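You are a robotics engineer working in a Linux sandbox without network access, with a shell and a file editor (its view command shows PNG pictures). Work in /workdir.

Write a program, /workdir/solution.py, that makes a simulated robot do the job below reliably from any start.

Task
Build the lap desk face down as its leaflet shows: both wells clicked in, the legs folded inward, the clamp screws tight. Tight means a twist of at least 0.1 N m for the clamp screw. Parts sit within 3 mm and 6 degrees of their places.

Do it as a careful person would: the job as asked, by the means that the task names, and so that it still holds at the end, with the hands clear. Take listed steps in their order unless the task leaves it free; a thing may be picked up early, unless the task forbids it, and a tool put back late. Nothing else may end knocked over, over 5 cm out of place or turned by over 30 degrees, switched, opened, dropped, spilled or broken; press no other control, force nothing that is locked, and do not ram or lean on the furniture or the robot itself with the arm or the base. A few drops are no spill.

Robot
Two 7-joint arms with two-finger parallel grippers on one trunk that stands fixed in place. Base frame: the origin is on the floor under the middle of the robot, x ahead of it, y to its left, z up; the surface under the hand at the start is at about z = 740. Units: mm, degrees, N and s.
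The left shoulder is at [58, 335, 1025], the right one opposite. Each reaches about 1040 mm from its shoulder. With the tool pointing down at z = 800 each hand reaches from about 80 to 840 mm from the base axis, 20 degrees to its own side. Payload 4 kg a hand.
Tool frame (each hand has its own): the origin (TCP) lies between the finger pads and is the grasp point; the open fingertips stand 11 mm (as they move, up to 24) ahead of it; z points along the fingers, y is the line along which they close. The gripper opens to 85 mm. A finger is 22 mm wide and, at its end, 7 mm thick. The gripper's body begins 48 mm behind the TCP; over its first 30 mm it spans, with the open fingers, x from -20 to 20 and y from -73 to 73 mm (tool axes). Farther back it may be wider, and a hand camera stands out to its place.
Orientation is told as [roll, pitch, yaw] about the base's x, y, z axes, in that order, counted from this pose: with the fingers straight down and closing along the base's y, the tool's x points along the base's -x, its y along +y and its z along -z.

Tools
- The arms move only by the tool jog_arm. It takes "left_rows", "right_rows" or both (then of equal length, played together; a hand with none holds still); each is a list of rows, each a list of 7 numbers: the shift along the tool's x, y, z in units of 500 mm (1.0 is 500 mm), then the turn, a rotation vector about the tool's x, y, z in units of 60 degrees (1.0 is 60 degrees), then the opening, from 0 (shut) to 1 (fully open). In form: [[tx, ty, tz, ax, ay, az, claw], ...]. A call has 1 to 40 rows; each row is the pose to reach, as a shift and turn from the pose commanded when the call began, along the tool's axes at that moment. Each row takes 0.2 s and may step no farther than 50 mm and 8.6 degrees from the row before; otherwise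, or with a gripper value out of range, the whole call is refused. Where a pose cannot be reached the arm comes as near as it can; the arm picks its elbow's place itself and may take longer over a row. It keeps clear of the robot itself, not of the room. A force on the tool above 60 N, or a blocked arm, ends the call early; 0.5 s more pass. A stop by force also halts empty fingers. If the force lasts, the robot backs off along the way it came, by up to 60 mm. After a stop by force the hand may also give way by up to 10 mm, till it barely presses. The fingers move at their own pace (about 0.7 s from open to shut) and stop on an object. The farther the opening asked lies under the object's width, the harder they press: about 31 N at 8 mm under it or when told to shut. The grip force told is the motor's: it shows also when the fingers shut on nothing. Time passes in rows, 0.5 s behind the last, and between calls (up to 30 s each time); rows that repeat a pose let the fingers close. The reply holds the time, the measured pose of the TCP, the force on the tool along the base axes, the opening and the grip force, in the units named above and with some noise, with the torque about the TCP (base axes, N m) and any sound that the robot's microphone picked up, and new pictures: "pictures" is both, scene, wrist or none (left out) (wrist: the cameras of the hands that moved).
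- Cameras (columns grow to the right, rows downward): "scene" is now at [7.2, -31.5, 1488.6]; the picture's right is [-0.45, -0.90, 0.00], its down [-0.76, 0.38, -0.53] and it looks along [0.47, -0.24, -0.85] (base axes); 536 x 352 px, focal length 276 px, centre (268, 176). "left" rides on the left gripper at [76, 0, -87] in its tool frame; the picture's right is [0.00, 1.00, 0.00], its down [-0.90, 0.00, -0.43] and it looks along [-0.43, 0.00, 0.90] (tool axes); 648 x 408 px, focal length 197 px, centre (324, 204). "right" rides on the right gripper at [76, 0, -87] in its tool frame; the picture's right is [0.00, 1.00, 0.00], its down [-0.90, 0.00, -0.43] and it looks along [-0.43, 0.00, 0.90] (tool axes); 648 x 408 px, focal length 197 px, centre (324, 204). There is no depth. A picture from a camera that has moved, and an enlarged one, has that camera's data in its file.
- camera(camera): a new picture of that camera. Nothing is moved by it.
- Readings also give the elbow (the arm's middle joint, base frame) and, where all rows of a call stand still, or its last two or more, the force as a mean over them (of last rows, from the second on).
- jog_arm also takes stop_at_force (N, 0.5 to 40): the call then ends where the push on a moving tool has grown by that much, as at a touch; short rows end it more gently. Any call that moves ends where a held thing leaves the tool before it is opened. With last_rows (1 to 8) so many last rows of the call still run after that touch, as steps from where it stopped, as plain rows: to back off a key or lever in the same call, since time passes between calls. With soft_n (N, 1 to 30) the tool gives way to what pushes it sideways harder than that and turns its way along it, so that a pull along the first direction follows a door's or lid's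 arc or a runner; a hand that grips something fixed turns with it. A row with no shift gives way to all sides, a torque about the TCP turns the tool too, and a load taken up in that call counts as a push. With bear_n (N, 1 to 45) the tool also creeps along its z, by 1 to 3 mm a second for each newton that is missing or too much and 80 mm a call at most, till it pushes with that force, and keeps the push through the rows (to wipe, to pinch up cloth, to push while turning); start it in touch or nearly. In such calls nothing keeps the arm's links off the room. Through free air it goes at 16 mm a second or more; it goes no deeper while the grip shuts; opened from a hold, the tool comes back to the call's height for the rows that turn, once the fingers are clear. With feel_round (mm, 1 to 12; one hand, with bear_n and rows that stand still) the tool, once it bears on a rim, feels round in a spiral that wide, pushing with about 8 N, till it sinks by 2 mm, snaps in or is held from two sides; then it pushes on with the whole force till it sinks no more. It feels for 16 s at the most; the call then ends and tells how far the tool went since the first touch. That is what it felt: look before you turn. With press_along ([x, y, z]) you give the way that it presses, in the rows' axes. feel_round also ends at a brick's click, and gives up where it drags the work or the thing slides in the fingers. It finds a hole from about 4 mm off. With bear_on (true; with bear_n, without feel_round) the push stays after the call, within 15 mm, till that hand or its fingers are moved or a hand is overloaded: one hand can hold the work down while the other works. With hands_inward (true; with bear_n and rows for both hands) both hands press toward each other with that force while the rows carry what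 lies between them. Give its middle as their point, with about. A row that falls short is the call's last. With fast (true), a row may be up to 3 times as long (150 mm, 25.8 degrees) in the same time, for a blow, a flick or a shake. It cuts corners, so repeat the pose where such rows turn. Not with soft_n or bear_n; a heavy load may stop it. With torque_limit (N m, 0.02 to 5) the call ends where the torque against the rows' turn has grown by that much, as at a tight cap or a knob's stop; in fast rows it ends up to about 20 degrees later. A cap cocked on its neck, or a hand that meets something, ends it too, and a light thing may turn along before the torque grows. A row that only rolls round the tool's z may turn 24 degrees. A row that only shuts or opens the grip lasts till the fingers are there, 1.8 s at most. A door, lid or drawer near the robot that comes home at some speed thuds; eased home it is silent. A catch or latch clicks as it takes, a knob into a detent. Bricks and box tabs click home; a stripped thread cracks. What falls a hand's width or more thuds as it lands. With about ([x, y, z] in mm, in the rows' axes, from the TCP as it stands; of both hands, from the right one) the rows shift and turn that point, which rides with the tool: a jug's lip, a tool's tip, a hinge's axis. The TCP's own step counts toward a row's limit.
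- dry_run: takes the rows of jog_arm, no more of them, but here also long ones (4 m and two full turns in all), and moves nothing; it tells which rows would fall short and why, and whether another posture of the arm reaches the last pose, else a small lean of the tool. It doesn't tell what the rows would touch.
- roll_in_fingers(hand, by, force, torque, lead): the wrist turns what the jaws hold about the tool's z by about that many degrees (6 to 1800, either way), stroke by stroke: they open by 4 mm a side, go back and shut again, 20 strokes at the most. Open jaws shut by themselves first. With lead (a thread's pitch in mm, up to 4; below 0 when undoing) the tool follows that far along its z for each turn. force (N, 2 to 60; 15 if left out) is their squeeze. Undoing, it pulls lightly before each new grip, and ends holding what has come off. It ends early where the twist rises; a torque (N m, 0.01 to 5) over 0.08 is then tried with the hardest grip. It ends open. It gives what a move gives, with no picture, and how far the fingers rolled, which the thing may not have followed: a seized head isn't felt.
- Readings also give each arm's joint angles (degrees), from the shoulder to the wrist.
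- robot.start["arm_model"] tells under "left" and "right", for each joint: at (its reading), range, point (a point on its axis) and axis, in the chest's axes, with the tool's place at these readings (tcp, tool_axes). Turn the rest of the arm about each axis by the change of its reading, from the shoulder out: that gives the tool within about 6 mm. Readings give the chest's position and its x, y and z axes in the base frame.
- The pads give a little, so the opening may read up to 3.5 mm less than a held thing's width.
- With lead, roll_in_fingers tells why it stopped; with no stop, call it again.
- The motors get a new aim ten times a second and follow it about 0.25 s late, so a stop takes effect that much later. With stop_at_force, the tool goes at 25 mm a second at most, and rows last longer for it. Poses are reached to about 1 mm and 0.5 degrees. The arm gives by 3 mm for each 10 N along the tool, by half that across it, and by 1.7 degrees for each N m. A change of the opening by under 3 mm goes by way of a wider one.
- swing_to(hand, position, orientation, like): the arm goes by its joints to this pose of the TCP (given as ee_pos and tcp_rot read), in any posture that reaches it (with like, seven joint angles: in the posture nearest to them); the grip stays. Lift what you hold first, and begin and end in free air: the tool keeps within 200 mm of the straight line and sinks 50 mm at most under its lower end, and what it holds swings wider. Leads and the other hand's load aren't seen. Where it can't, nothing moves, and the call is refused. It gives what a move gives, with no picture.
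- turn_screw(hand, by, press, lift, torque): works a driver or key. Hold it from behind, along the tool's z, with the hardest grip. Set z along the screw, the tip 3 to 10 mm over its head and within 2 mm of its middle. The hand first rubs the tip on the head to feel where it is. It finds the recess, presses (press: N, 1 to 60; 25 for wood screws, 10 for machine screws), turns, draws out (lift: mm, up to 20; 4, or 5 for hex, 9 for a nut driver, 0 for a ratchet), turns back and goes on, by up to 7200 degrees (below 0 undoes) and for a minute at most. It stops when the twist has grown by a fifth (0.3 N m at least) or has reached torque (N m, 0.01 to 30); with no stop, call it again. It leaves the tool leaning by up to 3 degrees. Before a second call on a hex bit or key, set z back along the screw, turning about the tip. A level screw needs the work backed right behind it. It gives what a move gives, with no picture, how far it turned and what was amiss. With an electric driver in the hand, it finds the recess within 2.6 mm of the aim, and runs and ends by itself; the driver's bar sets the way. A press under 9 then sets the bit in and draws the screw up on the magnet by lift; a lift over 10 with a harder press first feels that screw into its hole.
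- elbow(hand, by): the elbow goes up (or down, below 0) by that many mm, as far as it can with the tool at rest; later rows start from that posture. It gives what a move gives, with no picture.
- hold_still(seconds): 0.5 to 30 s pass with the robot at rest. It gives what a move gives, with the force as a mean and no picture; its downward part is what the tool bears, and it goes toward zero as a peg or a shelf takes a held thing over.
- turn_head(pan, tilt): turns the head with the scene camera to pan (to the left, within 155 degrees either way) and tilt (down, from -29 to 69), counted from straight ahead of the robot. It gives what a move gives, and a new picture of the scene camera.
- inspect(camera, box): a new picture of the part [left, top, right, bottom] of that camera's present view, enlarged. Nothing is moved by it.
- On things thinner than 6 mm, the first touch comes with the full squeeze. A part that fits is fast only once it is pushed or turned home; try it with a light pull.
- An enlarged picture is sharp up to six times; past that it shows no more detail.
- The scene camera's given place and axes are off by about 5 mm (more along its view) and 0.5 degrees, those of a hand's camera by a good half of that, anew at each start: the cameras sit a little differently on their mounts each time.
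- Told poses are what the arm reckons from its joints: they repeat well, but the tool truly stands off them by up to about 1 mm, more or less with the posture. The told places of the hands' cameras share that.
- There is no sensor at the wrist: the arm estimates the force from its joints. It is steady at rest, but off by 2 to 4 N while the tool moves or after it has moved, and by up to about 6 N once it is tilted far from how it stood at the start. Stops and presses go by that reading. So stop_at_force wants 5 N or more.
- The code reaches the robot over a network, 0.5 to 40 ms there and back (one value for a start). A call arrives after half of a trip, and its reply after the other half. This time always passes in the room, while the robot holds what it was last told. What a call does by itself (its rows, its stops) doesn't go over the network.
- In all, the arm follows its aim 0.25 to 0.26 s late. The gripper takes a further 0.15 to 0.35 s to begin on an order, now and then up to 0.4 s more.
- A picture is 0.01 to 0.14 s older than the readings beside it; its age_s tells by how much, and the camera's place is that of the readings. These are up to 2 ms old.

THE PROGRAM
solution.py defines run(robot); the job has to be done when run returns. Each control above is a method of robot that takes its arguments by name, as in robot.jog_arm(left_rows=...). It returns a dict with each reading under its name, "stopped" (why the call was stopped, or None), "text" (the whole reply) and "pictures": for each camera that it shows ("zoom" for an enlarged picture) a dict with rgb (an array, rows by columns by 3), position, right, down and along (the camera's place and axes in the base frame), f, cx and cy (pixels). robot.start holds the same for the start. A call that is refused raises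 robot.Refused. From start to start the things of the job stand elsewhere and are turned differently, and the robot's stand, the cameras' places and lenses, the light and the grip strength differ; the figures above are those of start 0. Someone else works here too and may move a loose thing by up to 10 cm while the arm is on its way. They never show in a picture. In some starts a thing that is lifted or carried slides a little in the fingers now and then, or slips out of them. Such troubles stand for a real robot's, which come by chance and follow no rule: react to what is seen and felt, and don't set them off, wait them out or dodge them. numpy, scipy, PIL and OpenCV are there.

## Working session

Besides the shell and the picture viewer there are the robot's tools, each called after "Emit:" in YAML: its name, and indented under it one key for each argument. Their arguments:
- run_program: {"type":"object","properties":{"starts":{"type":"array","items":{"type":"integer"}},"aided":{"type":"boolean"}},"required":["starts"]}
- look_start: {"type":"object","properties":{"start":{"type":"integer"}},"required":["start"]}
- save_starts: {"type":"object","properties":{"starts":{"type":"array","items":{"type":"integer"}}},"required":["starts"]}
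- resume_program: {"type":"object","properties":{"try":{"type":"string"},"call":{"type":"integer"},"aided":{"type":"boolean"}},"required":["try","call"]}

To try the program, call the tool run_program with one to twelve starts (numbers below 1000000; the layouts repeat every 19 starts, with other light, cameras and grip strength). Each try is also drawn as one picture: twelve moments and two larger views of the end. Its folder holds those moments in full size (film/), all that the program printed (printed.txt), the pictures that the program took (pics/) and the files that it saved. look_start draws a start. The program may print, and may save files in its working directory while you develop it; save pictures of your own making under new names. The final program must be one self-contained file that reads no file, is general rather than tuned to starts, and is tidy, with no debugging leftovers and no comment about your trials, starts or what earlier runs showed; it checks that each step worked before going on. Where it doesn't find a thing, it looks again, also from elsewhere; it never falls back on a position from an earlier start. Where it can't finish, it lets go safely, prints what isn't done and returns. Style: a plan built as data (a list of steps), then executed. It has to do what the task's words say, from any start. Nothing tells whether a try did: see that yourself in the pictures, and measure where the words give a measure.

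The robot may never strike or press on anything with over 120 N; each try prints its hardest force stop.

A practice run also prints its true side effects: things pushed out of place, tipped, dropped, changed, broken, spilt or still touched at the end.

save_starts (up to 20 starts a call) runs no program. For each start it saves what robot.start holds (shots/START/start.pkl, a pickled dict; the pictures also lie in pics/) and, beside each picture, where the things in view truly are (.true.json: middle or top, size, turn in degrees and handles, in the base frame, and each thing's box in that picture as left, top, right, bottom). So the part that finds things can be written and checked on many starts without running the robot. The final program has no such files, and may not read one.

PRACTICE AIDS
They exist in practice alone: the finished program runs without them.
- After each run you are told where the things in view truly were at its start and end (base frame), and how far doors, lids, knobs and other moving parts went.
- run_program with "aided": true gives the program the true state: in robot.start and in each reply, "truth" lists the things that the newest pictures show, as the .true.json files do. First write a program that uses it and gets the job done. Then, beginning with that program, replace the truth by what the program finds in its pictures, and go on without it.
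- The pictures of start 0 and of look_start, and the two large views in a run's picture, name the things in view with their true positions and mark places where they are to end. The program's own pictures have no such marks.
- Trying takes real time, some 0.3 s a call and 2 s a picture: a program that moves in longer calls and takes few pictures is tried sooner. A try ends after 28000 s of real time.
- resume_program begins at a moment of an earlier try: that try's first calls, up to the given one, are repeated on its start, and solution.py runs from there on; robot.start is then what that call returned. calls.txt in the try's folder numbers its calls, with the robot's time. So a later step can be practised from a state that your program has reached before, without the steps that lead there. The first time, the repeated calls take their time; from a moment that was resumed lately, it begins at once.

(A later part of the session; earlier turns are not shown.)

```bash
cd /workdir && sed -n 1,520p solution.py
```

```text
"""Builds the lap desk face down: wells, legs, clamps, screws.

The head camera finds the parts. The hand cameras, calibrated on the board, measure each
part before it is gripped, again in the fingers, and once more in its place.
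Units are mm, degrees and N. A pose is a 4 x 4 matrix.
"""
import itertools
from contextlib import suppress
from copy import copy
from dataclasses import dataclass, field
from functools import cache, cached_property, partial
from operator import itemgetter

import cv2
import numpy as np
from scipy import ndimage, optimize
from scipy.spatial import Delaunay
from scipy.spatial.transform import Rotation

TABLE = 740.0
WORK_AREA = np.array([[190.0, -570.0], [880.0, 430.0]])
MAP_SCALE = 1.2     # px to a mm in overviews and maps of the work area


class Trouble(Exception):
    """A step did not go as planned."""


# ------------------------------------------------------------------------------- geometry

def pose(x=0.0, y=0.0, z=0.0, yaw=0.0, pitch=0.0, roll=0.0):
    angles = np.radians([yaw, pitch, roll])
    (cy, cp, cr), (sy, sp, sr) = np.cos(angles), np.sin(angles)
    return np.array([[cy * cp, cy * sp * sr - sy * cr, cy * sp * cr + sy * sr, x],
                     [sy * cp, sy * sp * sr + cy * cr, sy * sp * cr - cy * sr, y],
                     [-sp, cp * sr, cp * cr, z], [0, 0, 0, 1]])


def heading(T):
    """A pose's turn about the vertical, told by its y axis."""
    return np.degrees(np.arctan2(-T[0, 1], T[1, 1]))


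def shifted(T, x=0.0, y=0.0, z=0.0):
    T = T.copy()
    T[:3, 3] += x, y, z
    return T


def about(pivot, change, T):
    """Pose T after a change that is given in the pivot's frame."""
    return pivot @ change @ inv(pivot) @ T


def apply(T, points):
    return np.asarray(points, float) @ T[:3, :3].T + T[:3, 3]


def wrap(angle, period=360.0):
    return (angle + period / 2) % period - period / 2


def turn_between(A, B):
    """The rotation vector from pose A to pose B, in A's axes."""
    return Rotation.from_matrix(A[:3, :3].T @ B[:3, :3]).as_rotvec(degrees=True)


def apart(A, B):
    """The distance and the angle between two poses."""
    return norm(A[:3, 3] - B[:3, 3]), norm(turn_between(A, B))


def between(A, B, share):
    """The pose that lies a share of the way from A to B."""
    T = pose(*apply(inv(A), B[:3, 3]) * share)
    T[:3, :3] = Rotation.from_rotvec(turn_between(A, B) * share, degrees=True).as_matrix()
    return A @ T


def prism(a, b, r, *levels, x=0.0, y=0.0):
    """A rectangle of half sides a, b and corner radius r round (x, y), at each level."""
    arc = np.linspace(0, np.pi / 2, 1 if r == 0 else int(3 + 2 * r ** 0.5))
    return np.array([(x + sx * (a - r) + r * np.cos(t), y + sy * (b - r) + r * np.sin(t), z)
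                     for k, (sx, sy) in enumerate([(1, 1), (-1, 1), (-1, -1), (1, -1)])
                     for t in arc + k * np.pi / 2 for z in levels])


def lathe(*rings, x=0.0, y=0.0):
    """An upright round body, given as (radius, level) pairs."""
    return np.vstack([prism(r, r, r, z, x=x, y=y) for r, z in rings])


def rod(start, end, r, z):
    """A level round bar."""
    dx, dy = np.subtract(end, start)
    along = pose(*start, z, yaw=np.degrees(np.arctan2(dy, dx)), pitch=90)
    return apply(along, lathe((r, 0), (r, np.hypot(dx, dy))))


def disc(radius):
    return cv2.getStructuringElement(cv2.MORPH_ELLIPSE, (2 * int(radius) + 1,) * 2)


norm, inv, first = np.linalg.norm, np.linalg.inv, itemgetter(0)
DOWN = pose(pitch=180)


# ---------------------------------------------------------------------------------- parts

@dataclass(eq=False)
class Kind:
    """A sort of part. Its frame has the origin under its middle, as it stands in the desk."""
    name: str
    solids: list                                # convex bodies that make up its outline
    tone: str                                   # how it stands out from the table
    period: int                                 # it looks the same after this turn (0: any)
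    count: int = 1
    marks: list = field(default_factory=list)   # bodies or curves that are seen within it
    fine: list = field(default_factory=list)    # curves that are seen only from close by
    least: float = 0.45                         # the share of it that a close look has to find

    def __post_init__(self):
        self.points = np.vstack(self.solids)
        self.height = self.points[:, 2].max()
        self.radius = norm(self.points[:, :2], axis=1).max()
        self.outlines = [self.solids] + self.marks
        self.part, self.tumble, self.ways = self, np.eye(4), [self]

    def fallen(self, tumble, fine):
        """The same part as it lies after tipping over; `tumble` is its pose in the new frame."""
        way = Kind(self.name, [apply(tumble, solid) for solid in self.solids], self.tone, 360,
                   fine=[apply(tumble, curve) for curve in fine], least=0.38)
        way.part, way.tumble = self, tumble
        self.ways.append(way)
        return way

    def middle(self, T):
        return apply(T, (0, 0, self.height / 2))

    @cached_property
    def underside(self):
        """Points spread over the bottom of each of the part's bodies."""
        grid = self.patch(0, 1 + self.radius / 50)[:, :2]
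        soles = [solid[solid[:, 2] < solid[:, 2].min() + 0.75] for solid in self.solids]
        return np.array([(*xy, sole[:, 2].min()) for sole in soles
                         for xy in grid[Delaunay(sole[:, :2]).find_simplex(grid) >= 0]])

    def patch(self, margin, step=7):
        """Points just over the ground that the part covers, and a margin round it."""
        (x, y, _), (u, v, _) = self.points.min(axis=0) - margin, self.points.max(axis=0) + margin
        return np.mgrid[x:u:step, y:v:step, 1:2].reshape(3, -1).T

    def alike(self, T):
        """All poses in which the part looks as it does at T."""
        return [T @ pose(yaw=yaw) for yaw in range(0, 360, self.period or 15)]


@dataclass(eq=False)
class Thing:
    kind: Kind
    T: np.ndarray
    sureness: float = 1.0


def bearing(end, side):
    """The pair of blocks, with peg and cheeks, that takes a leg's hinge bar."""
    y = 52 * side
    return [prism(7.13, 10.43, 0, 12, 21.9, x=127.3 * end, y=y),
            lathe((3, 21.9), (3, 29.5), x=127.4 * end, y=y),
            prism(7.7, 13.47, 0, 12, 21.9, x=153.4 * end, y=y),
            *(prism(7.7, 1.43, 0, 12, 25.15, x=153.4 * end, y=y + d) for d in (-12.04, 12.04))]


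def leg_bars():
    bend = np.radians([0, 30, 60, 90])
    path = [(sx * 52 + 8 * np.cos(t), sy * 74 + 8 * np.sin(t))
            for k, (sx, sy) in enumerate([(1, 1), (-1, 1), (-1, -1), (1, -1)])
            for t in bend + k * np.pi / 2]
    return [rod(a, b, 5, 5) for a, b in zip(path, path[1:] + path[:1])]


def ridge(radius, level, spread, count):
    """The stretch of a ring round a screw that is on top when the screw lies."""
    return np.array([(-radius * np.cos(t), radius * np.sin(t), level)
                     for t in np.linspace(-spread, spread, count)])


CORNERS = list(itertools.product((1, -1), repeat=2))
RUBBER_FEET = [rod((60, 38 * side), (60, 66 * side), 5.4, 5) for side in (1, -1)]
FOOT_ENDS = [np.array([(60 + 5.3 * np.sin(t), y, 5 + 5.3 * np.cos(t))
                       for t in np.linspace(-1, 1, 40)]) for y in (-66, -38, 38, 66)]
SCREW_RIDGES = [ridge(2.8, z + 0.5, 0.7, 6) for z in range(1, 15)]
SCREW_RIDGES += [ridge(5.35, z, 1.2, 20) for z in (16.1, 19.3)]
BOARD_RIM = prism(170, 110, 20, 0, 12)
BOARD_HOLES = [lathe((24.35, 12), x=77.4), prism(12.3, 42.2, 6.3, 12, x=-78)]
BEARINGS = [bearing(*corner) for corner in CORNERS]

BOARD = Kind("board", [prism(166.2, 106.3, 18, 12)], "green", 360, marks=[BOARD_HOLES] + BEARINGS)
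PEN_WELL = Kind("pen well", [lathe((21.8, 0), (23.1, 1.5), (23.1, 9)),
                             lathe((28, 8.8), (28, 10.8)),
                             lathe((23, 10), (23, 25), (21.5, 26.5))], "grey", 0, least=0.65)
CRAYON_WELL = Kind("crayon well", [prism(12, 42, 6, 1, 9.5), prism(16, 46, 10, 9.2, 10.4),
                                   np.vstack([prism(11.6, 41.5, 5.6, 10),
                                              prism(10.6, 40.5, 4.7, 23.7)])],
                   "pink", 180, least=0.65)
LEG = Kind("leg", leg_bars(), "busy", 360, 2, FOOT_ENDS)
CLAMP = Kind("clamp", [prism(19.9, 9.88, 0, 0, 8.6)], "grey", 180, 4,
             [[lathe((3.52, 8.6), x=x) for x in (-12.55, 12.55)]], least=0.57)
SCREW = Kind("screw", [lathe((2.1, 0), (2.9, 0.8), (2.9, 16.1)),
                       lathe((5.35, 16.1), (5.35, 19.3), (4.35, 20.65))], "busy", 0, 4,
             [[lathe((4.35, 20.65))], [lathe((2.87, 20.65))]])
LYING_SCREW = SCREW.fallen(pose(-10, 0, 2.6, pitch=80.5), SCREW_RIDGES)
SCREW_HEAD = Kind("screw head", SCREW.solids[1:], "busy", 0, 4, SCREW.marks, least=0.38)


# --------------------------------------------------------------------------------- vision

def camera_pose(picture):
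    T = pose(*picture["position"])
    axes = np.transpose([picture["right"], picture["down"], picture["along"]])
    T[:3, :3] = Rotation.from_matrix(axes).as_matrix()
    return T


def projection(lens, camera):
    f, u, v = lens["f"], lens["cx"] - 0.5, lens["cy"] - 0.5
    return [[f, 0, u], [0, f, v], [0, 0, 1]] @ inv(camera)[:3]


def project(lens, camera, points):
    q = apply(projection(lens, camera), points)
    return q[:, :2] / np.maximum(q[:, 2:], 1)


class View:
    """Pictures redrawn as seen straight down from their camera's place, `scale` px to a mm."""

    def __init__(self, pictures, camera, low, high, level, scale):
        self.camera, self.eye = camera, camera[:3, 3]
        self.low, self.level, self.scale = np.asarray(low, float), level, scale
        columns, rows = ((high - self.low) * scale).astype(int)
        to_table = np.array([[1 / scale, 0, low[0]], [0, 1 / scale, low[1]], [0, 0, level],
                             [0, 0, 1]])
        self.rgb = np.zeros((rows, columns, 3), np.float32)
        weight = np.zeros((rows, columns), np.float32)
        for picture in pictures:
            warp = partial(cv2.warpPerspective, M=projection(picture, camera) @ to_table,
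                           dsize=(columns, rows), flags=cv2.INTER_CUBIC | cv2.WARP_INVERSE_MAP,
                           borderMode=cv2.BORDER_REPLICATE)
            ramps = [np.minimum(np.arange(n), np.arange(n)[::-1]) for n in picture["rgb"].shape[:2]]
            inset = warp(np.float32(np.minimum.outer(*ramps))).clip(1e-3, 30)
            self.rgb += inset[..., None] * warp(np.float32(picture["rgb"])).clip(0, 255)
            weight += inset
        self.rgb /= weight[..., None]
        self.seen = np.uint8(weight > 2)

    def px(self, points):
        spread = (self.eye[2] - self.level) / np.maximum(self.eye[2] - points[..., 2:], 5)
        return (self.eye[:2] + (points[..., :2] - self.eye[:2]) * spread - self.low) * self.scale

    def point(self, uv, z):
        ray = np.asarray(uv) / self.scale + self.low - self.eye[:2]
        xy = self.eye[:2] + ray * (self.eye[2] - z) / (self.eye[2] - self.level)
        return np.concatenate([xy, np.full_like(xy[..., :1], z)], axis=-1)

    def across(self, points, others):
        """How far points lie from their counterparts at the most, across the line of sight."""
        rays = points - self.eye
        return (norm(np.cross(rays, others - points), axis=1) / norm(rays, axis=1)).max()

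    def cover(self, solids, T, margin=0.0):
        """The pixels that solids at pose T take up."""
        mask = np.zeros_like(self.seen)
        for solid in solids:
            fill(mask, self.px(apply(T, solid)))
        return cv2.dilate(mask, disc(margin * self.scale)) > 0

    def hide(self, solids, T, margin):
        self.seen[self.cover(solids, T, margin)] = 0

    @cached_property
    def tones(self):
        """From 0 to 1, how far each pixel has a certain look, with the table as the norm."""
        seen = self.seen > 0
        red, green, blue = np.moveaxis(np.log(cv2.GaussianBlur(self.rgb, (0, 0), 1) + 8), 2, 0)
        warm, cool = (c - green - np.median((c - green)[seen]) for c in (red, blue))
        shade = np.percentile(red[seen], 60) - red
        slope = norm(np.gradient(red + green + blue), axis=0) * self.scale / 3
        plain = np.minimum((cool - 0.15) / 0.1, (-warm - 0.03) / 0.05)
        tones = dict(dark=(shade - 0.5) / 0.4,
                     grey=np.minimum(np.maximum(plain, (shade - 0.9) / 0.2), (shade - 0.15) / 0.1),
                     white=np.minimum(plain, (0.25 - shade) / 0.1),
                     pink=(warm - 0.3) / 0.2,
                     green=np.minimum((-warm - 0.12) / 0.08, (0.26 - cool) / 0.1) * (shade < 0.35),
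                     wood=(0.2 - np.hypot(warm, cool)) / 0.1,
                     busy=(slope - 1.5 * np.median(slope[seen]) - 0.005) / 0.03)
        return {name: np.float32(tone.clip(0, 1)) for name, tone in tones.items()}

    @cached_property
    def edges(self):
        """Each pixel's edge as a complex number: its strength, and twice its direction."""
        doubled = np.zeros(self.seen.shape, np.complex64)
        for colour in cv2.split(self.rgb):
            down, right = np.gradient(np.log(cv2.GaussianBlur(colour, (0, 0), 1) + 20))
            doubled += (right + 1j * down) ** 2 / 3
        return doubled / (abs(doubled) + 1e-4) ** 0.8

    @cached_property
    def matt(self):
        """The same view without the glints along bars, which would pass for their edges."""
        view = copy(self)
        view.rgb = cv2.morphologyEx(self.rgb, cv2.MORPH_OPEN, disc(3 * self.scale))
        vars(view).pop("edges", None)
        return view


def fill(mask, uv, value=1):
    hull = cv2.convexHull(np.float32(uv.clip(-2e4, 2e4)))
    cv2.fillConvexPoly(mask, np.int32(hull * 16), float(value), shift=4)


def silhouette(view, solids, T):
    """The points on a curve, or on the joint outline of solids, and their normals in the view."""
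    if isinstance(solids, np.ndarray):
        tangent = np.gradient(view.px(apply(T, solids)), axis=0)
        return solids, tangent[:, ::-1] * [1, -1] / norm(tangent, axis=1, keepdims=True)
    hulls = []
    for solid in solids:
        uv = view.px(apply(T, solid))
        order = cv2.convexHull(np.float32(uv), returnPoints=False)[:, 0]
        side = np.roll(uv[order], -1, axis=0) - uv[order]
        length = norm(side, axis=1)
        order, side, length = (a[length > 1e-2] for a in (order, side, length))
        hulls.append((solid[order], uv[order], side[:, ::-1] * [1, -1] / length[:, None], length))
    points, normals = [], []
    for corners, uv, normal, length in hulls:
        run = np.r_[0, np.cumsum(length)]
        at = np.interp(np.arange(1, run[-1], 3), run, np.arange(len(run)))
        k = at.astype(int)
        spots = corners[k] + (np.roll(corners, -1, axis=0) - corners)[k] * (at - k)[:, None]
        outside = view.px(apply(T, spots)) + normal[k]
        free = np.ones(len(k), bool)
        for _, other, out, _ in hulls:
            if other is not uv:
                free &= (outside @ out.T - (other * out).sum(axis=1)).max(axis=1) > 0
        points.append(spots[free])
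        normals.append(normal[k][free])
    return np.vstack(points), np.vstack(normals)


def sample(image, uv):
    return cv2.remap(image, np.float32(uv), None, cv2.INTER_LINEAR)


def visible_outline(view, outlines, T, open_to_view):
    """The outlines' points that can be seen, with their normals and pixels."""
    points, normals = map(np.vstack, zip(*(silhouette(view, s, T) for s in outlines)))
    uv = view.px(apply(T, points))
    beside = uv[:, None] + normals[:, None] * np.array([[-2], [2]])
    shown = sample(open_to_view, beside).min(axis=1) > 0
    return points[shown], normals[shown], uv[shown]


def slide(view, outlines, T, span, open_to_view, rail):
    """Shifts the outlines by up to `span` to where they meet most edges: (merit, pose).

    With a rail, they are shifted only along its x axis.
    """
    points, normals, uv = visible_outline(view, outlines, T, open_to_view)
    if not len(points):
        return 0.0, T
    far, uv = int(span * view.scale), np.round(uv).astype(int)
    (u, v), (width, height) = uv.min(axis=0), np.ptp(uv, axis=0) + 1
    wanted = np.zeros((height, width), np.complex64)
    wanted[uv[:, 1] - v, uv[:, 0] - u] = (normals @ [1, 1j]) ** 2
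    window = np.ix_(np.arange(v - far, v + height + far).clip(0, len(view.seen) - 1),
                    np.arange(u - far, u + width + far).clip(0, len(view.seen.T) - 1))
    edges = view.edges[window] * open_to_view[window]
    merit = cv2.matchTemplate(*(np.dstack([z.real, z.imag]) for z in (edges, wanted)), cv2.TM_CCORR)
    if rail is not None:
        aside = (np.dstack(np.indices(merit.shape)[::-1]) - far) @ rail[:2, 1]
        merit[abs(aside) > 1.2 * view.scale] = 0
    _, best, _, at = cv2.minMaxLoc(merit)
    middle = apply(T, points.mean(axis=0))
    there = view.point(view.px(middle) + at - far, middle[2])
    return best / len(points), shifted(T, *(there - middle))


def find_edges(view, outlines, T, reach, open_to_view):
    """For each visible outline point: the point, its normal, the nearby edge and its clarity."""
    points, normals, uv = visible_outline(view, outlines, T, open_to_view)
    if not len(points):
        return points, normals, uv, np.zeros(0)
    steps = np.arange(-reach - 3, reach + 3.1, 0.5)
    line = uv[:, None] + normals[:, None] * steps[:, None]
    along = (normals[:, ::-1] * [1, -1])[:, None]
    profile = sum(sample(view.rgb, line + k * along) for k in (-1.5, -0.5, 0.5, 1.5)) / 4
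    slope = 2 * norm(ndimage.gaussian_filter1d(profile, 1.6, axis=1, order=1), axis=2)
    peak = (slope >= np.roll(slope, 1, 1)) & (slope >= np.roll(slope, -1, 1))
    peak &= (abs(steps) <= reach) & (sample(open_to_view, line) > 0)
    merit = peak * np.sqrt(slope) * np.exp(-(steps / reach) ** 2)
    row, k = np.arange(len(uv)), merit.argmax(axis=1)
    a, b, c = (slope[row, k + d] for d in (-1, 0, 1))
    offset = steps[k] + 0.25 * (a - c) / np.minimum(a - 2 * b + c, -1e-6) * peak[row, k]
    clarity = ((b - 2) / (2 + 0.06 * profile[row, k].mean(axis=1))).clip(0, 1) * peak[row, k]
    return points, normals, uv + normals * offset[:, None], clarity


def unhidden(view, hidden):
    mask = np.pad(view.seen[1:-1, 1:-1], 1)
    for thing in hidden:
        mask[view.cover(thing.kind.solids, thing.T, 1.2)] = 0
    return mask


def fit(views, masks, outlines, place, spread, reaches=(7, 5, 4, 3, 2.5, 2)):
    """Lays the outlines at place(x, view) onto the views' edges.

    `spread` is how far each number of x is expected to be from 0. Gives x and the share of
    the outline that was found.
    """
    spread = np.asarray(spread, float)
    free = np.flatnonzero(spread)
    x = np.zeros(len(spread))

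    def misses(x):
        return np.concatenate([((v.px(apply(place(x, v), points)) - uv) * normals).sum(axis=1)
                               for v, (points, normals, uv, _) in zip(views, edges)])

    for reach in reaches:
        edges = [find_edges(v, outlines, place(x, v), reach, m) for v, m in zip(views, masks)]
        clarity = np.concatenate([e[3] for e in edges])
        if clarity.sum() < 6:
            return x, 0.0
        miss = misses(x)
        J = np.transpose([(misses(x + 0.01 * np.eye(len(x))[i]) - miss) / 0.01 for i in free])
        step = np.zeros(len(free))
        for _ in range(6):
            weight = clarity / (reach ** 2 + 9 * (miss + J @ step) ** 2)
            step = -np.linalg.solve((J.T * weight) @ J + np.diag(spread[free] ** -2),
                                    (J.T * weight) @ miss + x[free] / spread[free] ** 2)
        x[free] += step
    return x, float(np.mean(clarity * (abs(misses(x)) < 1.2)))


def refine(view, kind, guesses, span, spread, hand=None, hidden=()):
    """A part's pose within `span` of one of the guesses, and the share of it that was found.

    `spread` holds x, y, z, yaw, pitch, roll in the base's axes, or those of a hand that holds it.
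    """
    view, mask = view.matt if kind is LEG else view, unhidden(view, hidden)
    outlines = kind.outlines + (kind.fine if view.scale > 3 and hand is None else [])
    _, T = max((slide(view, outlines, T, span, mask, hand) for T in guesses), key=first)
    pivot = np.eye(4) if hand is None else hand.copy()
    pivot[:3, 3] = kind.middle(T)
    x, score = fit([view], [mask], outlines, lambda x, _: about(pivot, pose(*x), T), spread)
    return about(pivot, pose(*x), T), score


def refine_propped(view, kind, T, span, hidden):
    """The same for a part that lies on something, so that its height and tilt are unsure."""
    def place(x):
        there = view.point(view.px(middle), middle[2] + x[0])
        return pose(*there, heading(T) + x[1], *x[2:]) @ pose(z=-kind.height / 2)

    def misfit(x):
        return -slide(view, kind.outlines, place(x), span, mask, None)[0]

    middle, mask = kind.middle(T), unhidden(view, hidden)
    if kind.tone != "busy":     # the glints on bare metal would mislead so wide a search
        bounds = np.outer((12, 12, 32, 32), (-1, 1))
        T = place(optimize.differential_evolution(misfit, bounds, maxiter=25, popsize=8, seed=0,
                                                  polish=False).x)
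    play = min(5, 120 / kind.radius)
    spread = 3, 3, 2, 4 * bool(kind.period), play, play
    return refine(view, kind, [T], span, spread, hidden=hidden)


def clearer(expected, rival):
    """Of two fits the expected one, unless its rival is clearly better."""
    return rival if rival[1] > expected[1] + 0.1 else expected


def calibrate(views, board, board_spread, hidden):
    """The board's pose, the camera's offset from its told place, and the share found."""
    def place(x, view):
        return view.camera @ inv(view.camera @ pose(*x[:6])) @ board @ pose(*x[6:])

    def misses(x):
        return np.r_[np.ravel([apply(place(x, view) - T, BOARD.points[::6])
                               for view, T in zip(views, apparent)]), x / spread]

    spread = np.array((4, 4, 5, 0.4, 0.4, 0.4) + board_spread)
    apparent = []
    for view in views:
        guesses = [board @ pose(z=z * (view.eye[2] - TABLE), yaw=yaw)
                   for z in (-0.02, -0.01, 0, 0.01, 0.02) for yaw in (-1, 0, 1)]
        apparent.append(refine(view, BOARD, guesses, 35, (5, 5, 8, 2, 0.4, 0.4),
                               hidden=hidden)[0])
    rough = optimize.least_squares(misses, np.zeros(len(spread))).x
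    x, score = fit(views, [unhidden(view, hidden) for view in views], BOARD.outlines,
                   lambda x, view: place(rough + x, view), spread, (3, 2, 1.5))
    return board @ pose(*(rough + x)[6:]), pose(*(rough + x)[:6]), score


# ----------------------------------------------------------------------------------- arms

ELBOW_ROOM = 88     # from the elbow's middle to a wall


def fingertips(gap):
    """How far the fingertips stand ahead of the TCP."""
    return np.interp(gap, (0, 11, 24, 40, 50, 68, 85), (23.7, 24.2, 23.6, 22.2, 20.4, 16.4, 10.7))


def fingers(gap):
    """The fingers and their linkage, as solids in the tool frame."""
    tip, face = fingertips(gap), gap / 2
    pad = [(11.2, face, face + 7.5, z) for z in (tip, tip - 38)]
    back = [(7.5, face + 7, face + 14.5, tip - 9), (13.5, face + 7, face + 26, tip - 38)]
```

Emit:
run_program:
  starts: [154,155,156,157,158,159,160,161,162,163,164,165]

```text
start 154: the program ran to its end; ended at 1352 s after 747 calls; force stops 0; side effects: none; picture: runs/049_start154/film.png
truly, at the start (base frame, mm): desk board middle [395.0, -67.0, 755.0], turned -86.0 degrees; folding leg middle [371.0, -367.0, 745.0], turned -17.0 degrees; folding leg middle [646.0, -327.0, 745.0], turned -102.0 degrees; leg clamp middle [509.0, 207.0, 744.0], turned 163.0 degrees; leg clamp middle [556.0, -62.0, 744.0], turned -3.0 degrees; leg clamp middle [452.0, 193.0, 744.0], turned -83.0 degrees; leg clamp middle [633.0, -147.0, 744.0], turned -98.0 degrees; clamp screw middle [487.0, 139.0, 751.0], turned -144.0 degrees; clamp screw middle [586.0, -134.0, 751.0], turned -74.0 degrees; clamp screw middle [540.0, -133.0, 751.0], turned 105.0 degrees; clamp screw middle [574.0, 155.0, 751.0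], turned -174.0 degrees; pen well middle [571.0, -200.0, 753.0], turned -89.0 degrees; crayon well middle [712.0, -138.0, 752.0], turned 79.0 degrees; screw holder middle [620.0, 50.0, 746.0], turned -90.0 degrees; bangle middle [575.0, 300.0, 747.0], turned 130.0 degrees; assembly screwdriver middle [706.0, 25.0, 755.0], turned -82.0 degrees
truly, at the end (base frame, mm): desk board middle [396.0, -65.0, 755.0], turned -86.0 degrees; folding leg middle [401.0, -145.0, 757.0], turned 94.0 degrees; folding leg middle [391.0, 15.0, 757.0], turned -86.0 degrees; leg clamp middle [439.0, 78.0, 767.0], turned -85.0 degrees; leg clamp middle [457.0, -201.0, 767.0], turned 92.0 degrees; leg clamp middle [335.0, 71.0, 767.0], turned 94.0 degrees; leg clamp middle [353.0, -207.0, 767.0], turned -88.0 degrees; clamp screw middle [353.0, -221.0, 765.0], turned -179.0 degrees; clamp screw middle [457.0, -214.0, 765.0], turned 1.0 degrees; pen well middle [401.0, -143.0, 757.0], turned -175.0 degrees; crayon well middle [391.0, 13.0, 756.0], turned -87.0 degrees; bangle middle [570.0, 395.0, 747.0], turned -150.0 degrees; bangle middle [575.0, 300.0, 747.0], turned 130.0 degrees

start 155: the program ran to its end; ended at 1376 s after 764 calls; force stops 0; side effects: none; picture: runs/049_start155/film.png
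truly, at the start (base frame, mm): desk board middle [388.0, -45.0, 755.0], turned -95.0 degrees; folding leg middle [378.0, -321.0, 745.0], turned -88.0 degrees; folding leg middle [600.0, -388.0, 745.0], turned -136.0 degrees; leg clamp middle [552.0, 67.0, 744.0], turned -37.0 degrees; leg clamp middle [704.0, -116.0, 744.0], turned -155.0 degrees; leg clamp middle [691.0, -241.0, 744.0], turned 106.0 degrees; leg clamp middle [479.0, 226.0, 744.0], turned 164.0 degrees; clamp screw middle [535.0, 128.0, 751.0], turned 50.0 degrees; clamp screw middle [553.0, 201.0, 751.0], turned 69.0 degrees; pen well middle [564.0, -205.0, 753.0], turned 84.0 degrees; crayon well middle [603.0, -111.0, 752.0], turned -101.0 degrees; bangle middle [575.0, 300.0, 747.0], turned 130.0 degrees; bangle middle [570.0, 395.0, 747.0], turned -150.0 degrees; screw holder middle [620.0, 50.0, 746.0], turned -90.0 degrees; bangle middle [670.0, 300.0, 747.0], turned -173.0 degrees
truly, at the end (base frame, mm): desk board middle [388.0, -39.0, 755.0], turned -96.0 degrees; folding leg middle [379.0, -119.0, 757.0], turned 84.0 degrees; folding leg middle [396.0, 40.0, 757.0], turned -96.0 degrees; leg clamp middle [454.0, 94.0, 767.0], turned 85.0 degrees; leg clamp middle [321.0, -172.0, 767.0], turned 84.0 degrees; leg clamp middle [424.0, -184.0, 767.0], turned 85.0 degrees; leg clamp middle [351.0, 105.0, 767.0], turned -95.0 degrees; clamp screw middle [319.0, -185.0, 765.0], turned -157.0 degrees; clamp screw middle [423.0, -196.0, 765.0], turned 177.0 degrees; pen well middle [379.0, -117.0, 757.0], turned -12.0 degrees; crayon well middle [396.0, 38.0, 756.0], turned 84.0 degrees; bangle middle [570.0, 395.0, 747.0], turned -150.0 degrees; bangle middle [575.0, 300.0, 747.0],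 turned 130.0 degrees

start 156: the program ran to its end; ended at 1345 s after 765 calls; force stops 0; side effects: none; picture: runs/049_start156/film.png
truly, at the start (base frame, mm): desk board middle [444.0, -87.0, 755.0], turned -94.0 degrees; folding leg middle [444.0, -391.0, 745.0], turned -12.0 degrees; folding leg middle [685.0, -285.0, 745.0], turned -7.0 degrees; leg clamp middle [460.0, 170.0, 744.0], turned 47.0 degrees; leg clamp middle [606.0, 38.0, 744.0], turned 160.0 degrees; leg clamp middle [679.0, 208.0, 744.0], turned 174.0 degrees; leg clamp middle [615.0, -21.0, 744.0], turned 6.0 degrees; clamp screw middle [544.0, 152.0, 751.0], turned 139.0 degrees; clamp screw middle [643.0, 144.0, 751.0], turned 99.0 degrees; clamp screw middle [679.0, -66.0, 751.0], turned 154.0 degrees; clamp screw middle [569.0, 211.0, 751.0], turned 39.0 degrees; pen well middle [730.0, -138.0, 753.0], turned -8.0 degrees; crayon well middle [633.0, -128.0, 752.0], turned 57.0 degrees; bangle middle [625.0, 300.0, 747.0], turned 130.0 degrees; bangle middle [620.0, 395.0, 747.0], turned -150.0 degrees; screw holder middle [670.0, 50.0, 746.0], turned -90.0 degrees
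truly, at the end (base frame, mm): desk board middle [446.0, -84.0, 755.0], turned -96.0 degrees; folding leg middle [438.0, -163.0, 757.0], turned 84.0 degrees; folding leg middle [454.0, -4.0, 757.0], turned -96.0 degrees; leg clamp middle [409.0, 60.0, 767.0], turned -95.0 degrees; leg clamp middle [380.0, -217.0, 767.0], turned -97.0 degrees; leg clamp middle [512.0, 50.0, 767.0], turned -96.0 degrees; leg clamp middle [483.0, -228.0, 767.0], turned -98.0 degrees; clamp screw middle [378.0, -230.0, 765.0], turned -12.0 degrees; clamp screw middle [481.0, -241.0, 765.0], turned 41.0 degrees; pen well middle [438.0, -162.0, 757.0], turned -104.0 degrees; crayon well middle [454.0, -6.0, 756.0], turned -96.0 degrees
fit crayon well: the crayon well is not where it was

start 157: the program ran to its end; ended at 1418 s after 764 calls; force stops 0; side effects: none; picture: runs/049_start157/film.png
truly, at the start (base frame, mm): desk board middle [356.0, -44.0, 755.0], turned -90.0 degrees; folding leg middle [323.0, -337.0, 745.0], turned -106.0 degrees; folding leg middle [605.0, -357.0, 745.0], turned -80.0 degrees; leg clamp middle [410.0, 186.0, 744.0], turned -119.0 degrees; leg clamp middle [517.0, -13.0, 744.0], turned -178.0 degrees; leg clamp middle [679.0, 167.0, 744.0], turned 172.0 degrees; leg clamp middle [498.0, 52.0, 744.0], turned -106.0 degrees; clamp screw middle [614.0, -143.0, 751.0], turned -45.0 degrees; clamp screw middle [494.0, -146.0, 751.0], turned -49.0 degrees; clamp screw middle [521.0, 142.0, 751.0], turned 162.0 degrees; clamp screw middle [593.0, -58.0, 751.0], turned -30.0 degrees; pen well middle [548.0, -192.0, 753.0], turned 96.0 degrees; crayon well middle [665.0, -196.0, 752.0], turned 12.0 degrees; bangle middle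 [525.0, 300.0, 747.0], turned 130.0 degrees; screw holder middle [570.0, 50.0, 746.0], turned -90.0 degrees; bangle middle [620.0, 300.0, 747.0], turned -173.0 degrees
truly, at the end (base frame, mm): desk board middle [357.0, -44.0, 755.0], turned -91.0 degrees; folding leg middle [356.0, -124.0, 757.0], turned 89.0 degrees; folding leg middle [358.0, 36.0, 757.0], turned -91.0 degrees; leg clamp middle [306.0, 98.0, 767.0], turned 89.0 degrees; leg clamp middle [303.0, -182.0, 767.0], turned 88.0 degrees; leg clamp middle [407.0, -184.0, 767.0], turned -92.0 degrees; leg clamp middle [410.0, 95.0, 767.0], turned 89.0 degrees; clamp screw middle [406.0, -197.0, 765.0], turned -153.0 degrees; clamp screw middle [302.0, -195.0, 765.0], turned -156.0 degrees; pen well middle [355.0, -122.0, 757.0], turned 5.0 degrees; crayon well middle [358.0, 34.0, 756.0], turned -91.0 degrees; bangle middle [520.0, 395.0, 747.0], turned -150.0 degrees; bangle middle [525.0, 300.0, 747.0], turned 130.0 degrees

start 158: the program ran to its end; ended at 1325 s after 753 calls; force stops 0; side effects: none; picture: runs/049_start158/film.png
truly, at the start (base frame, mm): desk board middle [385.0, -98.0, 755.0], turned -94.0 degrees; folding leg middle [357.0, -420.0, 745.0], turned 2.0 degrees; folding leg middle [644.0, -388.0, 745.0], turned 100.0 degrees; leg clamp middle [759.0, 62.0, 744.0], turned -5.0 degrees; leg clamp middle [560.0, 40.0, 744.0], turned 29.0 degrees; leg clamp middle [638.0, 126.0, 744.0], turned -36.0 degrees; leg clamp middle [549.0, -115.0, 744.0], turned -109.0 degrees; clamp screw middle [463.0, 107.0, 751.0], turned 155.0 degrees; clamp screw middle [377.0, -296.0, 751.0], turned 0.0 degrees; clamp screw middle [644.0, -146.0, 751.0],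 turned -88.0 degrees; clamp screw middle [636.0, -102.0, 751.0], turned -124.0 degrees; pen well middle [570.0, -207.0, 753.0], turned 100.0 degrees; crayon well middle [477.0, -447.0, 752.0], turned 165.0 degrees; screw holder middle [620.0, 0.0, 746.0], turned -90.0 degrees; bangle middle [575.0, 250.0, 747.0], turned 130.0 degrees; assembly screwdriver middle [694.0, -54.0, 755.0], turned -86.0 degrees
truly, at the end (base frame, mm): desk board middle [385.0, -95.0, 755.0], turned -94.0 degrees; folding leg middle [379.0, -175.0, 757.0], turned 86.0 degrees; folding leg middle [391.0, -15.0, 757.0], turned -95.0 degrees; leg clamp middle [426.0, -238.0, 767.0], turned -93.0 degrees; leg clamp middle [447.0, 41.0, 767.0], turned -93.0 degrees; leg clamp middle [343.0, 49.0, 767.0], turned 86.0 degrees; leg clamp middle [322.0, -230.0, 767.0], turned 84.0 degrees; clamp screw middle [345.0, 62.0, 765.0], turned 42.0 degrees; clamp screw middle [424.0, -251.0, 765.0], turned -116.0 degrees; pen well middle [378.0, -172.0, 757.0], turned 5.0 degrees; crayon well middle [391.0, -17.0, 756.0], turned -94.0 degrees; bangle middle [570.0, 345.0, 747.0], turned -150.0 degrees

start 159: the program ran to its end; ended at 1360 s after 752 calls; force stops 0; side effects: none; picture: runs/049_start159/film.png
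truly, at the start (base frame, mm): desk board middle [344.0, -26.0, 755.0], turned -91.0 degrees; folding leg middle [334.0, -359.0, 745.0], turned -162.0 degrees; folding leg middle [549.0, -385.0, 745.0], turned -45.0 degrees; leg clamp middle [517.0, 90.0, 744.0], turned 9.0 degrees; leg clamp middle [512.0, -13.0, 744.0], turned 132.0 degrees; leg clamp middle [644.0, 176.0, 744.0], turned 2.0 degrees; leg clamp middle [587.0, -211.0, 744.0], turned -19.0 degrees; clamp screw middle [467.0, 234.0, 751.0], turned -81.0 degrees; clamp screw middle [647.0, -136.0, 751.0], turned -36.0 degrees; clamp screw middle [530.0, 186.0, 751.0], turned -162.0 degrees; clamp screw middle [493.0, 31.0, 751.0], turned -52.0 degrees; pen well middle [510.0, -230.0, 753.0], turned -81.0 degrees; crayon well middle [540.0, -124.0, 752.0], turned -89.0 degrees; screw holder middle [570.0, 50.0, 746.0], turned -90.0 degrees; bangle middle [525.0, 300.0, 747.0], turned 130.0 degrees; assembly screwdriver middle [640.0, 10.0, 755.0], turned -90.0 degrees
truly, at the end (base frame, mm): desk board middle [340.0, -29.0, 755.0], turned -92.0 degrees; folding leg middle [343.0, 51.0, 757.0], turned -92.0 degrees; folding leg middle [338.0, -109.0, 757.0], turned 88.0 degrees; leg clamp middle [292.0, 112.0, 767.0], turned 88.0 degrees; leg clamp middle [284.0, -167.0, 767.0], turned -93.0 degrees; leg clamp middle [396.0, 109.0, 767.0], turned -91.0 degrees; leg clamp middle [388.0, -170.0, 767.0], turned -90.0 degrees; clamp screw middle [292.0, 125.0, 765.0], turned 172.0 degrees; clamp screw middle [387.0, -183.0, 765.0], turned -142.0 degrees; clamp screw middle [396.0, 122.0, 765.0], turned 92.0 degrees; clamp screw middle [283.0, -180.0, 765.0], turned -159.0 degrees; pen well middle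 [338.0, -107.0, 757.0], turned -172.0 degrees; crayon well middle [342.0, 49.0, 756.0], turned 88.0 degrees; bangle middle [520.0, 395.0, 747.0], turned -150.0 degrees; bangle middle [525.0, 300.0, 747.0], turned 130.0 degrees

start 160: the program ran to its end; ended at 1384 s after 761 calls; force stops 0; side effects: none; picture: runs/049_start160/film.png
truly, at the start (base frame, mm): desk board middle [350.0, -74.0, 755.0], turned -93.0 degrees; folding leg middle [335.0, -352.0, 745.0], turned -102.0 degrees; folding leg middle [547.0, -404.0, 745.0], turned -85.0 degrees; leg clamp middle [560.0, 167.0, 744.0], turned 56.0 degrees; leg clamp middle [648.0, -141.0, 744.0], turned -104.0 degrees; leg clamp middle [567.0, -48.0, 744.0], turned 28.0 degrees; leg clamp middle [507.0, 77.0, 744.0], turned 123.0 degrees; clamp screw middle [399.0, 226.0, 751.0], turned -33.0 degrees; clamp screw middle [644.0, 156.0, 751.0], turned -63.0 degrees; clamp screw middle [580.0, -184.0, 751.0], turned 111.0 degrees; clamp screw middle [464.0, 213.0, 751.0], turned -84.0 degrees; pen well middle [563.0, -250.0, 753.0], turned -39.0 degrees; crayon well middle [561.0, -120.0, 752.0], turned -79.0 degrees; screw holder middle [570.0, 50.0, 746.0], turned -90.0 degrees; assembly screwdriver middle [646.0, 26.0, 755.0], turned -91.0 degrees; bangle middle [525.0, 300.0, 747.0], turned 130.0 degrees
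truly, at the end (base frame, mm): desk board middle [350.0, -72.0, 755.0], turned -95.0 degrees; folding leg middle [344.0, -152.0, 757.0], turned 85.0 degrees; folding leg middle [356.0, 8.0, 757.0], turned -95.0 degrees; leg clamp middle [309.0, 72.0, 767.0], turned -95.0 degrees; leg clamp middle [390.0, -216.0, 767.0], turned -95.0 degrees; leg clamp middle [287.0, -207.0, 767.0], turned -94.0 degrees; leg clamp middle [413.0, 64.0, 767.0], turned -93.0 degrees; clamp screw middle [286.0, -220.0, 765.0], turned -174.0 degrees; clamp screw middle [389.0, -228.0, 765.0], turned -1.0 degrees; pen well middle [344.0, -150.0, 757.0], turned -133.0 degrees; crayon well middle [356.0, 6.0, 756.0], turned 85.0 degrees; bangle middle [520.0, 395.0, 747.0], turned -150.0 degrees; bangle middle [525.0, 300.0, 747.0], turned 130.0 degrees

start 161: the program ran to its end; ended at 1351 s after 766 calls; force stops 0; side effects: none; picture: runs/049_start161/film.png
truly, at the start (base frame, mm): desk board middle [387.0, -99.0, 755.0], turned -91.0 degrees; folding leg middle [360.0, -364.0, 745.0], turned -86.0 degrees; folding leg middle [567.0, -431.0, 745.0], turned -83.0 degrees; leg clamp middle [698.0, 134.0, 744.0], turned -161.0 degrees; leg clamp middle [632.0, -208.0, 744.0], turned 9.0 degrees; leg clamp middle [508.0, 135.0, 744.0], turned -56.0 degrees; leg clamp middle [770.0, -147.0, 744.0], turned 163.0 degrees; clamp screw middle [529.0, -75.0, 751.0], turned -89.0 degrees; clamp screw middle [574.0, 181.0, 751.0], turned 86.0 degrees; clamp screw middle [528.0, 33.0, 751.0], turned 25.0 degrees; clamp screw middle [572.0, -56.0, 751.0], turned 17.0 degrees; pen well middle [605.0, -287.0, 753.0], turned 127.0 degrees; crayon well middle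 [588.0, -128.0, 752.0], turned 25.0 degrees; bangle middle [575.0, 250.0, 747.0], turned 130.0 degrees; bangle middle [670.0, 250.0, 747.0], turned -173.0 degrees; bangle middle [570.0, 345.0, 747.0], turned -150.0 degrees
truly, at the end (base frame, mm): desk board middle [387.0, -96.0, 755.0], turned -91.0 degrees; folding leg middle [389.0, -16.0, 757.0], turned -91.0 degrees; folding leg middle [386.0, -176.0, 757.0], turned 89.0 degrees; leg clamp middle [442.0, 44.0, 767.0], turned 89.0 degrees; leg clamp middle [332.0, -234.0, 767.0], turned -92.0 degrees; leg clamp middle [338.0, 46.0, 767.0], turned 88.0 degrees; leg clamp middle [436.0, -236.0, 767.0], turned 90.0 degrees; clamp screw middle [436.0, -250.0, 765.0], turned 127.0 degrees; clamp screw middle [332.0, -247.0, 765.0], turned -100.0 degrees; pen well middle [385.0, -174.0, 757.0], turned 35.0 degrees; crayon well middle [389.0, -18.0, 756.0], turned -91.0 degrees; bangle middle [570.0, 345.0, 747.0], turned -150.0 degrees
fit leg 2: something is in the way of the leg

start 162: the program ran to its end; ended at 1334 s after 772 calls; force stops 0; side effects: none; picture: runs/049_start162/film.png
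truly, at the start (base frame, mm): desk board middle [341.0, -81.0, 755.0], turned -87.0 degrees; folding leg middle [334.0, -364.0, 745.0], turned 105.0 degrees; folding leg middle [567.0, -397.0, 745.0], turned 92.0 degrees; leg clamp middle [514.0, -10.0, 744.0], turned 172.0 degrees; leg clamp middle [566.0, 204.0, 744.0], turned 137.0 degrees; leg clamp middle [495.0, 57.0, 744.0], turned -57.0 degrees; leg clamp middle [524.0, -132.0, 744.0], turned 96.0 degrees; clamp screw middle [449.0, 194.0, 751.0], turned -36.0 degrees; clamp screw middle [483.0, 120.0, 751.0], turned -122.0 degrees; clamp screw middle [355.0, 176.0, 751.0], turned -64.0 degrees; clamp screw middle [523.0, 110.0, 751.0], turned 162.0 degrees; pen well middle [533.0, -255.0, 753.0], turned 24.0 degrees; crayon well middle [620.0, -163.0, 752.0], turned -103.0 degrees; screw holder middle [570.0, 50.0, 746.0], turned -90.0 degrees; bangle middle [525.0, 300.0, 747.0], turned 130.0 degrees; assembly screwdriver middle [643.0, 3.0, 755.0], turned -97.0 degrees
truly, at the end (base frame, mm): desk board middle [341.0, -82.0, 755.0], turned -88.0 degrees; folding leg middle [339.0, -2.0, 757.0], turned -88.0 degrees; folding leg middle [343.0, -162.0, 757.0], turned 92.0 degrees; leg clamp middle [397.0, -220.0, 767.0], turned -87.0 degrees; leg clamp middle [284.0, 56.0, 767.0], turned -89.0 degrees; leg clamp middle [388.0, 59.0, 767.0], turned 91.0 degrees; leg clamp middle [293.0, -223.0, 767.0], turned 90.0 degrees; clamp screw middle [293.0, -236.0, 765.0], turned -11.0 degrees; clamp screw middle [397.0, -233.0, 765.0], turned 47.0 degrees; pen well middle [343.0, -160.0, 757.0], turned -63.0 degrees; crayon well middle [338.0, -4.0, 756.0], turned 92.0 degrees; bangle middle [520.0,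 395.0, 747.0], turned -150.0 degrees; bangle middle [525.0, 300.0, 747.0], turned 130.0 degrees
put in screw 3: the screw is not where it was

start 163: the program ran to its end; ended at 1333 s after 726 calls; force stops 0; side effects: none; picture: runs/049_start163/film.png
truly, at the start (base frame, mm): desk board middle [407.0, -133.0, 755.0], turned -87.0 degrees; folding leg middle [369.0, -411.0, 745.0], turned -95.0 degrees; folding leg middle [590.0, -421.0, 745.0], turned -63.0 degrees; leg clamp middle [450.0, 102.0, 744.0], turned -166.0 degrees; leg clamp middle [667.0, -262.0, 744.0], turned 107.0 degrees; leg clamp middle [657.0, -103.0, 744.0], turned -159.0 degrees; leg clamp middle [597.0, -111.0, 744.0], turned 173.0 degrees; clamp screw middle [641.0, 102.0, 751.0], turned 128.0 degrees; clamp screw middle [552.0, -77.0, 751.0], turned -149.0 degrees; clamp screw middle [579.0, 133.0, 751.0], turned -155.0 degrees; clamp screw middle [513.0, 149.0, 751.0], turned -172.0 degrees; pen well middle [586.0, -262.0, 753.0], turned -138.0 degrees; crayon well middle [619.0, -165.0, 752.0], turned -96.0 degrees; bangle middle [575.0, 250.0, 747.0], turned 130.0 degrees; bangle middle [670.0, 250.0, 747.0], turned -173.0 degrees; bangle middle [570.0, 345.0, 747.0], turned -150.0 degrees
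truly, at the end (base frame, mm): desk board middle [405.0, -132.0, 755.0], turned -88.0 degrees; folding leg middle [409.0, -212.0, 757.0], turned 92.0 degrees; folding leg middle [402.0, -52.0, 757.0], turned -88.0 degrees; leg clamp middle [451.0, 10.0, 767.0], turned 92.0 degrees; leg clamp middle [359.0, -274.0, 767.0], turned 93.0 degrees; leg clamp middle [347.0, 5.0, 767.0], turned 93.0 degrees; leg clamp middle [463.0, -270.0, 767.0], turned 94.0 degrees; clamp screw middle [463.0, -283.0, 765.0], turned 22.0 degrees; clamp screw middle [359.0, -287.0, 765.0], turned 107.0 degrees; clamp screw middle [347.0, 18.0, 765.0], turned 102.0 degrees; clamp screw middle [451.0, 22.0, 765.0], turned 86.0 degrees; pen well middle [408.0, -210.0, 757.0], turned 134.0 degrees; crayon well middle [402.0, -54.0, 756.0], turned 92.0 degrees; bangle middle [570.0, 345.0, 747.0], turned -150.0 degrees

start 164: the program ran to its end; ended at 1302 s after 797 calls; force stops 0; side effects: none; picture: runs/049_start164/film.png
truly, at the start (base frame, mm): desk board middle [345.0, -69.0, 755.0], turned -87.0 degrees; folding leg middle [322.0, -355.0, 745.0], turned -84.0 degrees; folding leg middle [542.0, -359.0, 745.0], turned -104.0 degrees; leg clamp middle [411.0, 146.0, 744.0], turned -162.0 degrees; leg clamp middle [649.0, -190.0, 744.0], turned 87.0 degrees; leg clamp middle [512.0, -39.0, 744.0], turned -35.0 degrees; leg clamp middle [520.0, -107.0, 744.0], turned -46.0 degrees; clamp screw middle [598.0, -53.0, 751.0], turned -99.0 degrees; clamp screw middle [455.0, 203.0, 751.0], turned 41.0 degrees; clamp screw middle [489.0, 139.0, 751.0], turned 64.0 degrees; clamp screw middle [498.0, 78.0, 751.0], turned -88.0 degrees; pen well middle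 [520.0, -205.0, 753.0], turned 111.0 degrees; crayon well middle [604.0, -127.0, 752.0], turned -84.0 degrees; screw holder middle [570.0, 50.0, 746.0], turned -90.0 degrees; bangle middle [525.0, 300.0, 747.0], turned 130.0 degrees; assembly screwdriver middle [644.0, 28.0, 755.0], turned -90.0 degrees
truly, at the end (base frame, mm): desk board middle [342.0, -70.0, 755.0], turned -88.0 degrees; folding leg middle [345.0, -151.0, 757.0], turned 92.0 degrees; folding leg middle [339.0, 9.0, 757.0], turned -88.0 degrees; leg clamp middle [389.0, 71.0, 767.0], turned 91.0 degrees; leg clamp middle [294.0, -211.0, 767.0], turned -91.0 degrees; leg clamp middle [285.0, 68.0, 767.0], turned 92.0 degrees; leg clamp middle [398.0, -209.0, 767.0], turned 93.0 degrees; clamp screw middle [294.0, -225.0, 765.0], turned -123.0 degrees; clamp screw middle [285.0, 81.0, 765.0], turned -50.0 degrees; clamp screw middle [398.0, -222.0, 765.0], turned 159.0 degrees; pen well middle [344.0, -148.0, 757.0], turned 24.0 degrees; crayon well middle [340.0, 7.0, 756.0], turned 91.0 degrees; bangle middle [520.0, 395.0, 747.0], turned -150.0 degrees; bangle middle [525.0, 300.0, 747.0], turned 130.0 degrees

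start 165: the program ran to its end; ended at 1359 s after 772 calls; force stops 0; side effects: none; picture: runs/049_start165/film.png
truly, at the start (base frame, mm): desk board middle [339.0, -55.0, 755.0], turned -90.0 degrees; folding leg middle [318.0, -370.0, 745.0], turned -101.0 degrees; folding leg middle [517.0, -372.0, 745.0], turned 173.0 degrees; leg clamp middle [503.0, -22.0, 744.0], turned 15.0 degrees; leg clamp middle [531.0, -156.0, 744.0], turned -167.0 degrees; leg clamp middle [396.0, 234.0, 744.0], turned 36.0 degrees; leg clamp middle [456.0, 205.0, 744.0], turned 58.0 degrees; clamp screw middle [502.0, 31.0, 751.0], turned 142.0 degrees; clamp screw middle [385.0, 191.0, 751.0], turned -164.0 degrees; clamp screw middle [548.0, -67.0, 751.0], turned -81.0 degrees; clamp screw middle [626.0, -285.0, 751.0], turned 88.0 degrees; pen well middle [532.0, -226.0, 753.0], turned 90.0 degrees; crayon well middle [627.0, -170.0, 752.0], turned -44.0 degrees; bangle middle [525.0, 300.0, 747.0], turned 130.0 degrees; screw holder middle [570.0, 50.0, 746.0], turned -90.0 degrees; bangle middle [620.0, 300.0, 747.0], turned -173.0 degrees
truly, at the end (base frame, mm): desk board middle [339.0, -52.0, 755.0], turned -90.0 degrees; folding leg middle [338.0, -132.0, 757.0], turned 90.0 degrees; folding leg middle [339.0, 29.0, 757.0], turned -90.0 degrees; leg clamp middle [390.0, -192.0, 767.0], turned -89.0 degrees; leg clamp middle [286.0, -192.0, 767.0], turned 89.0 degrees; leg clamp middle [391.0, 88.0, 767.0], turned -92.0 degrees; leg clamp middle [288.0, 89.0, 767.0], turned -89.0 degrees; clamp screw middle [390.0, -205.0, 765.0], turned 168.0 degrees; clamp screw middle [286.0, -204.0, 765.0], turned 96.0 degrees; pen well middle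 [338.0, -130.0, 757.0], turned -2.0 degrees; crayon well middle [339.0, 26.0, 756.0], turned 90.0 degrees; bangle middle [520.0, 395.0, 747.0], turned -150.0 degrees; bangle middle [525.0, 300.0, 747.0], turned 130.0 degrees
```

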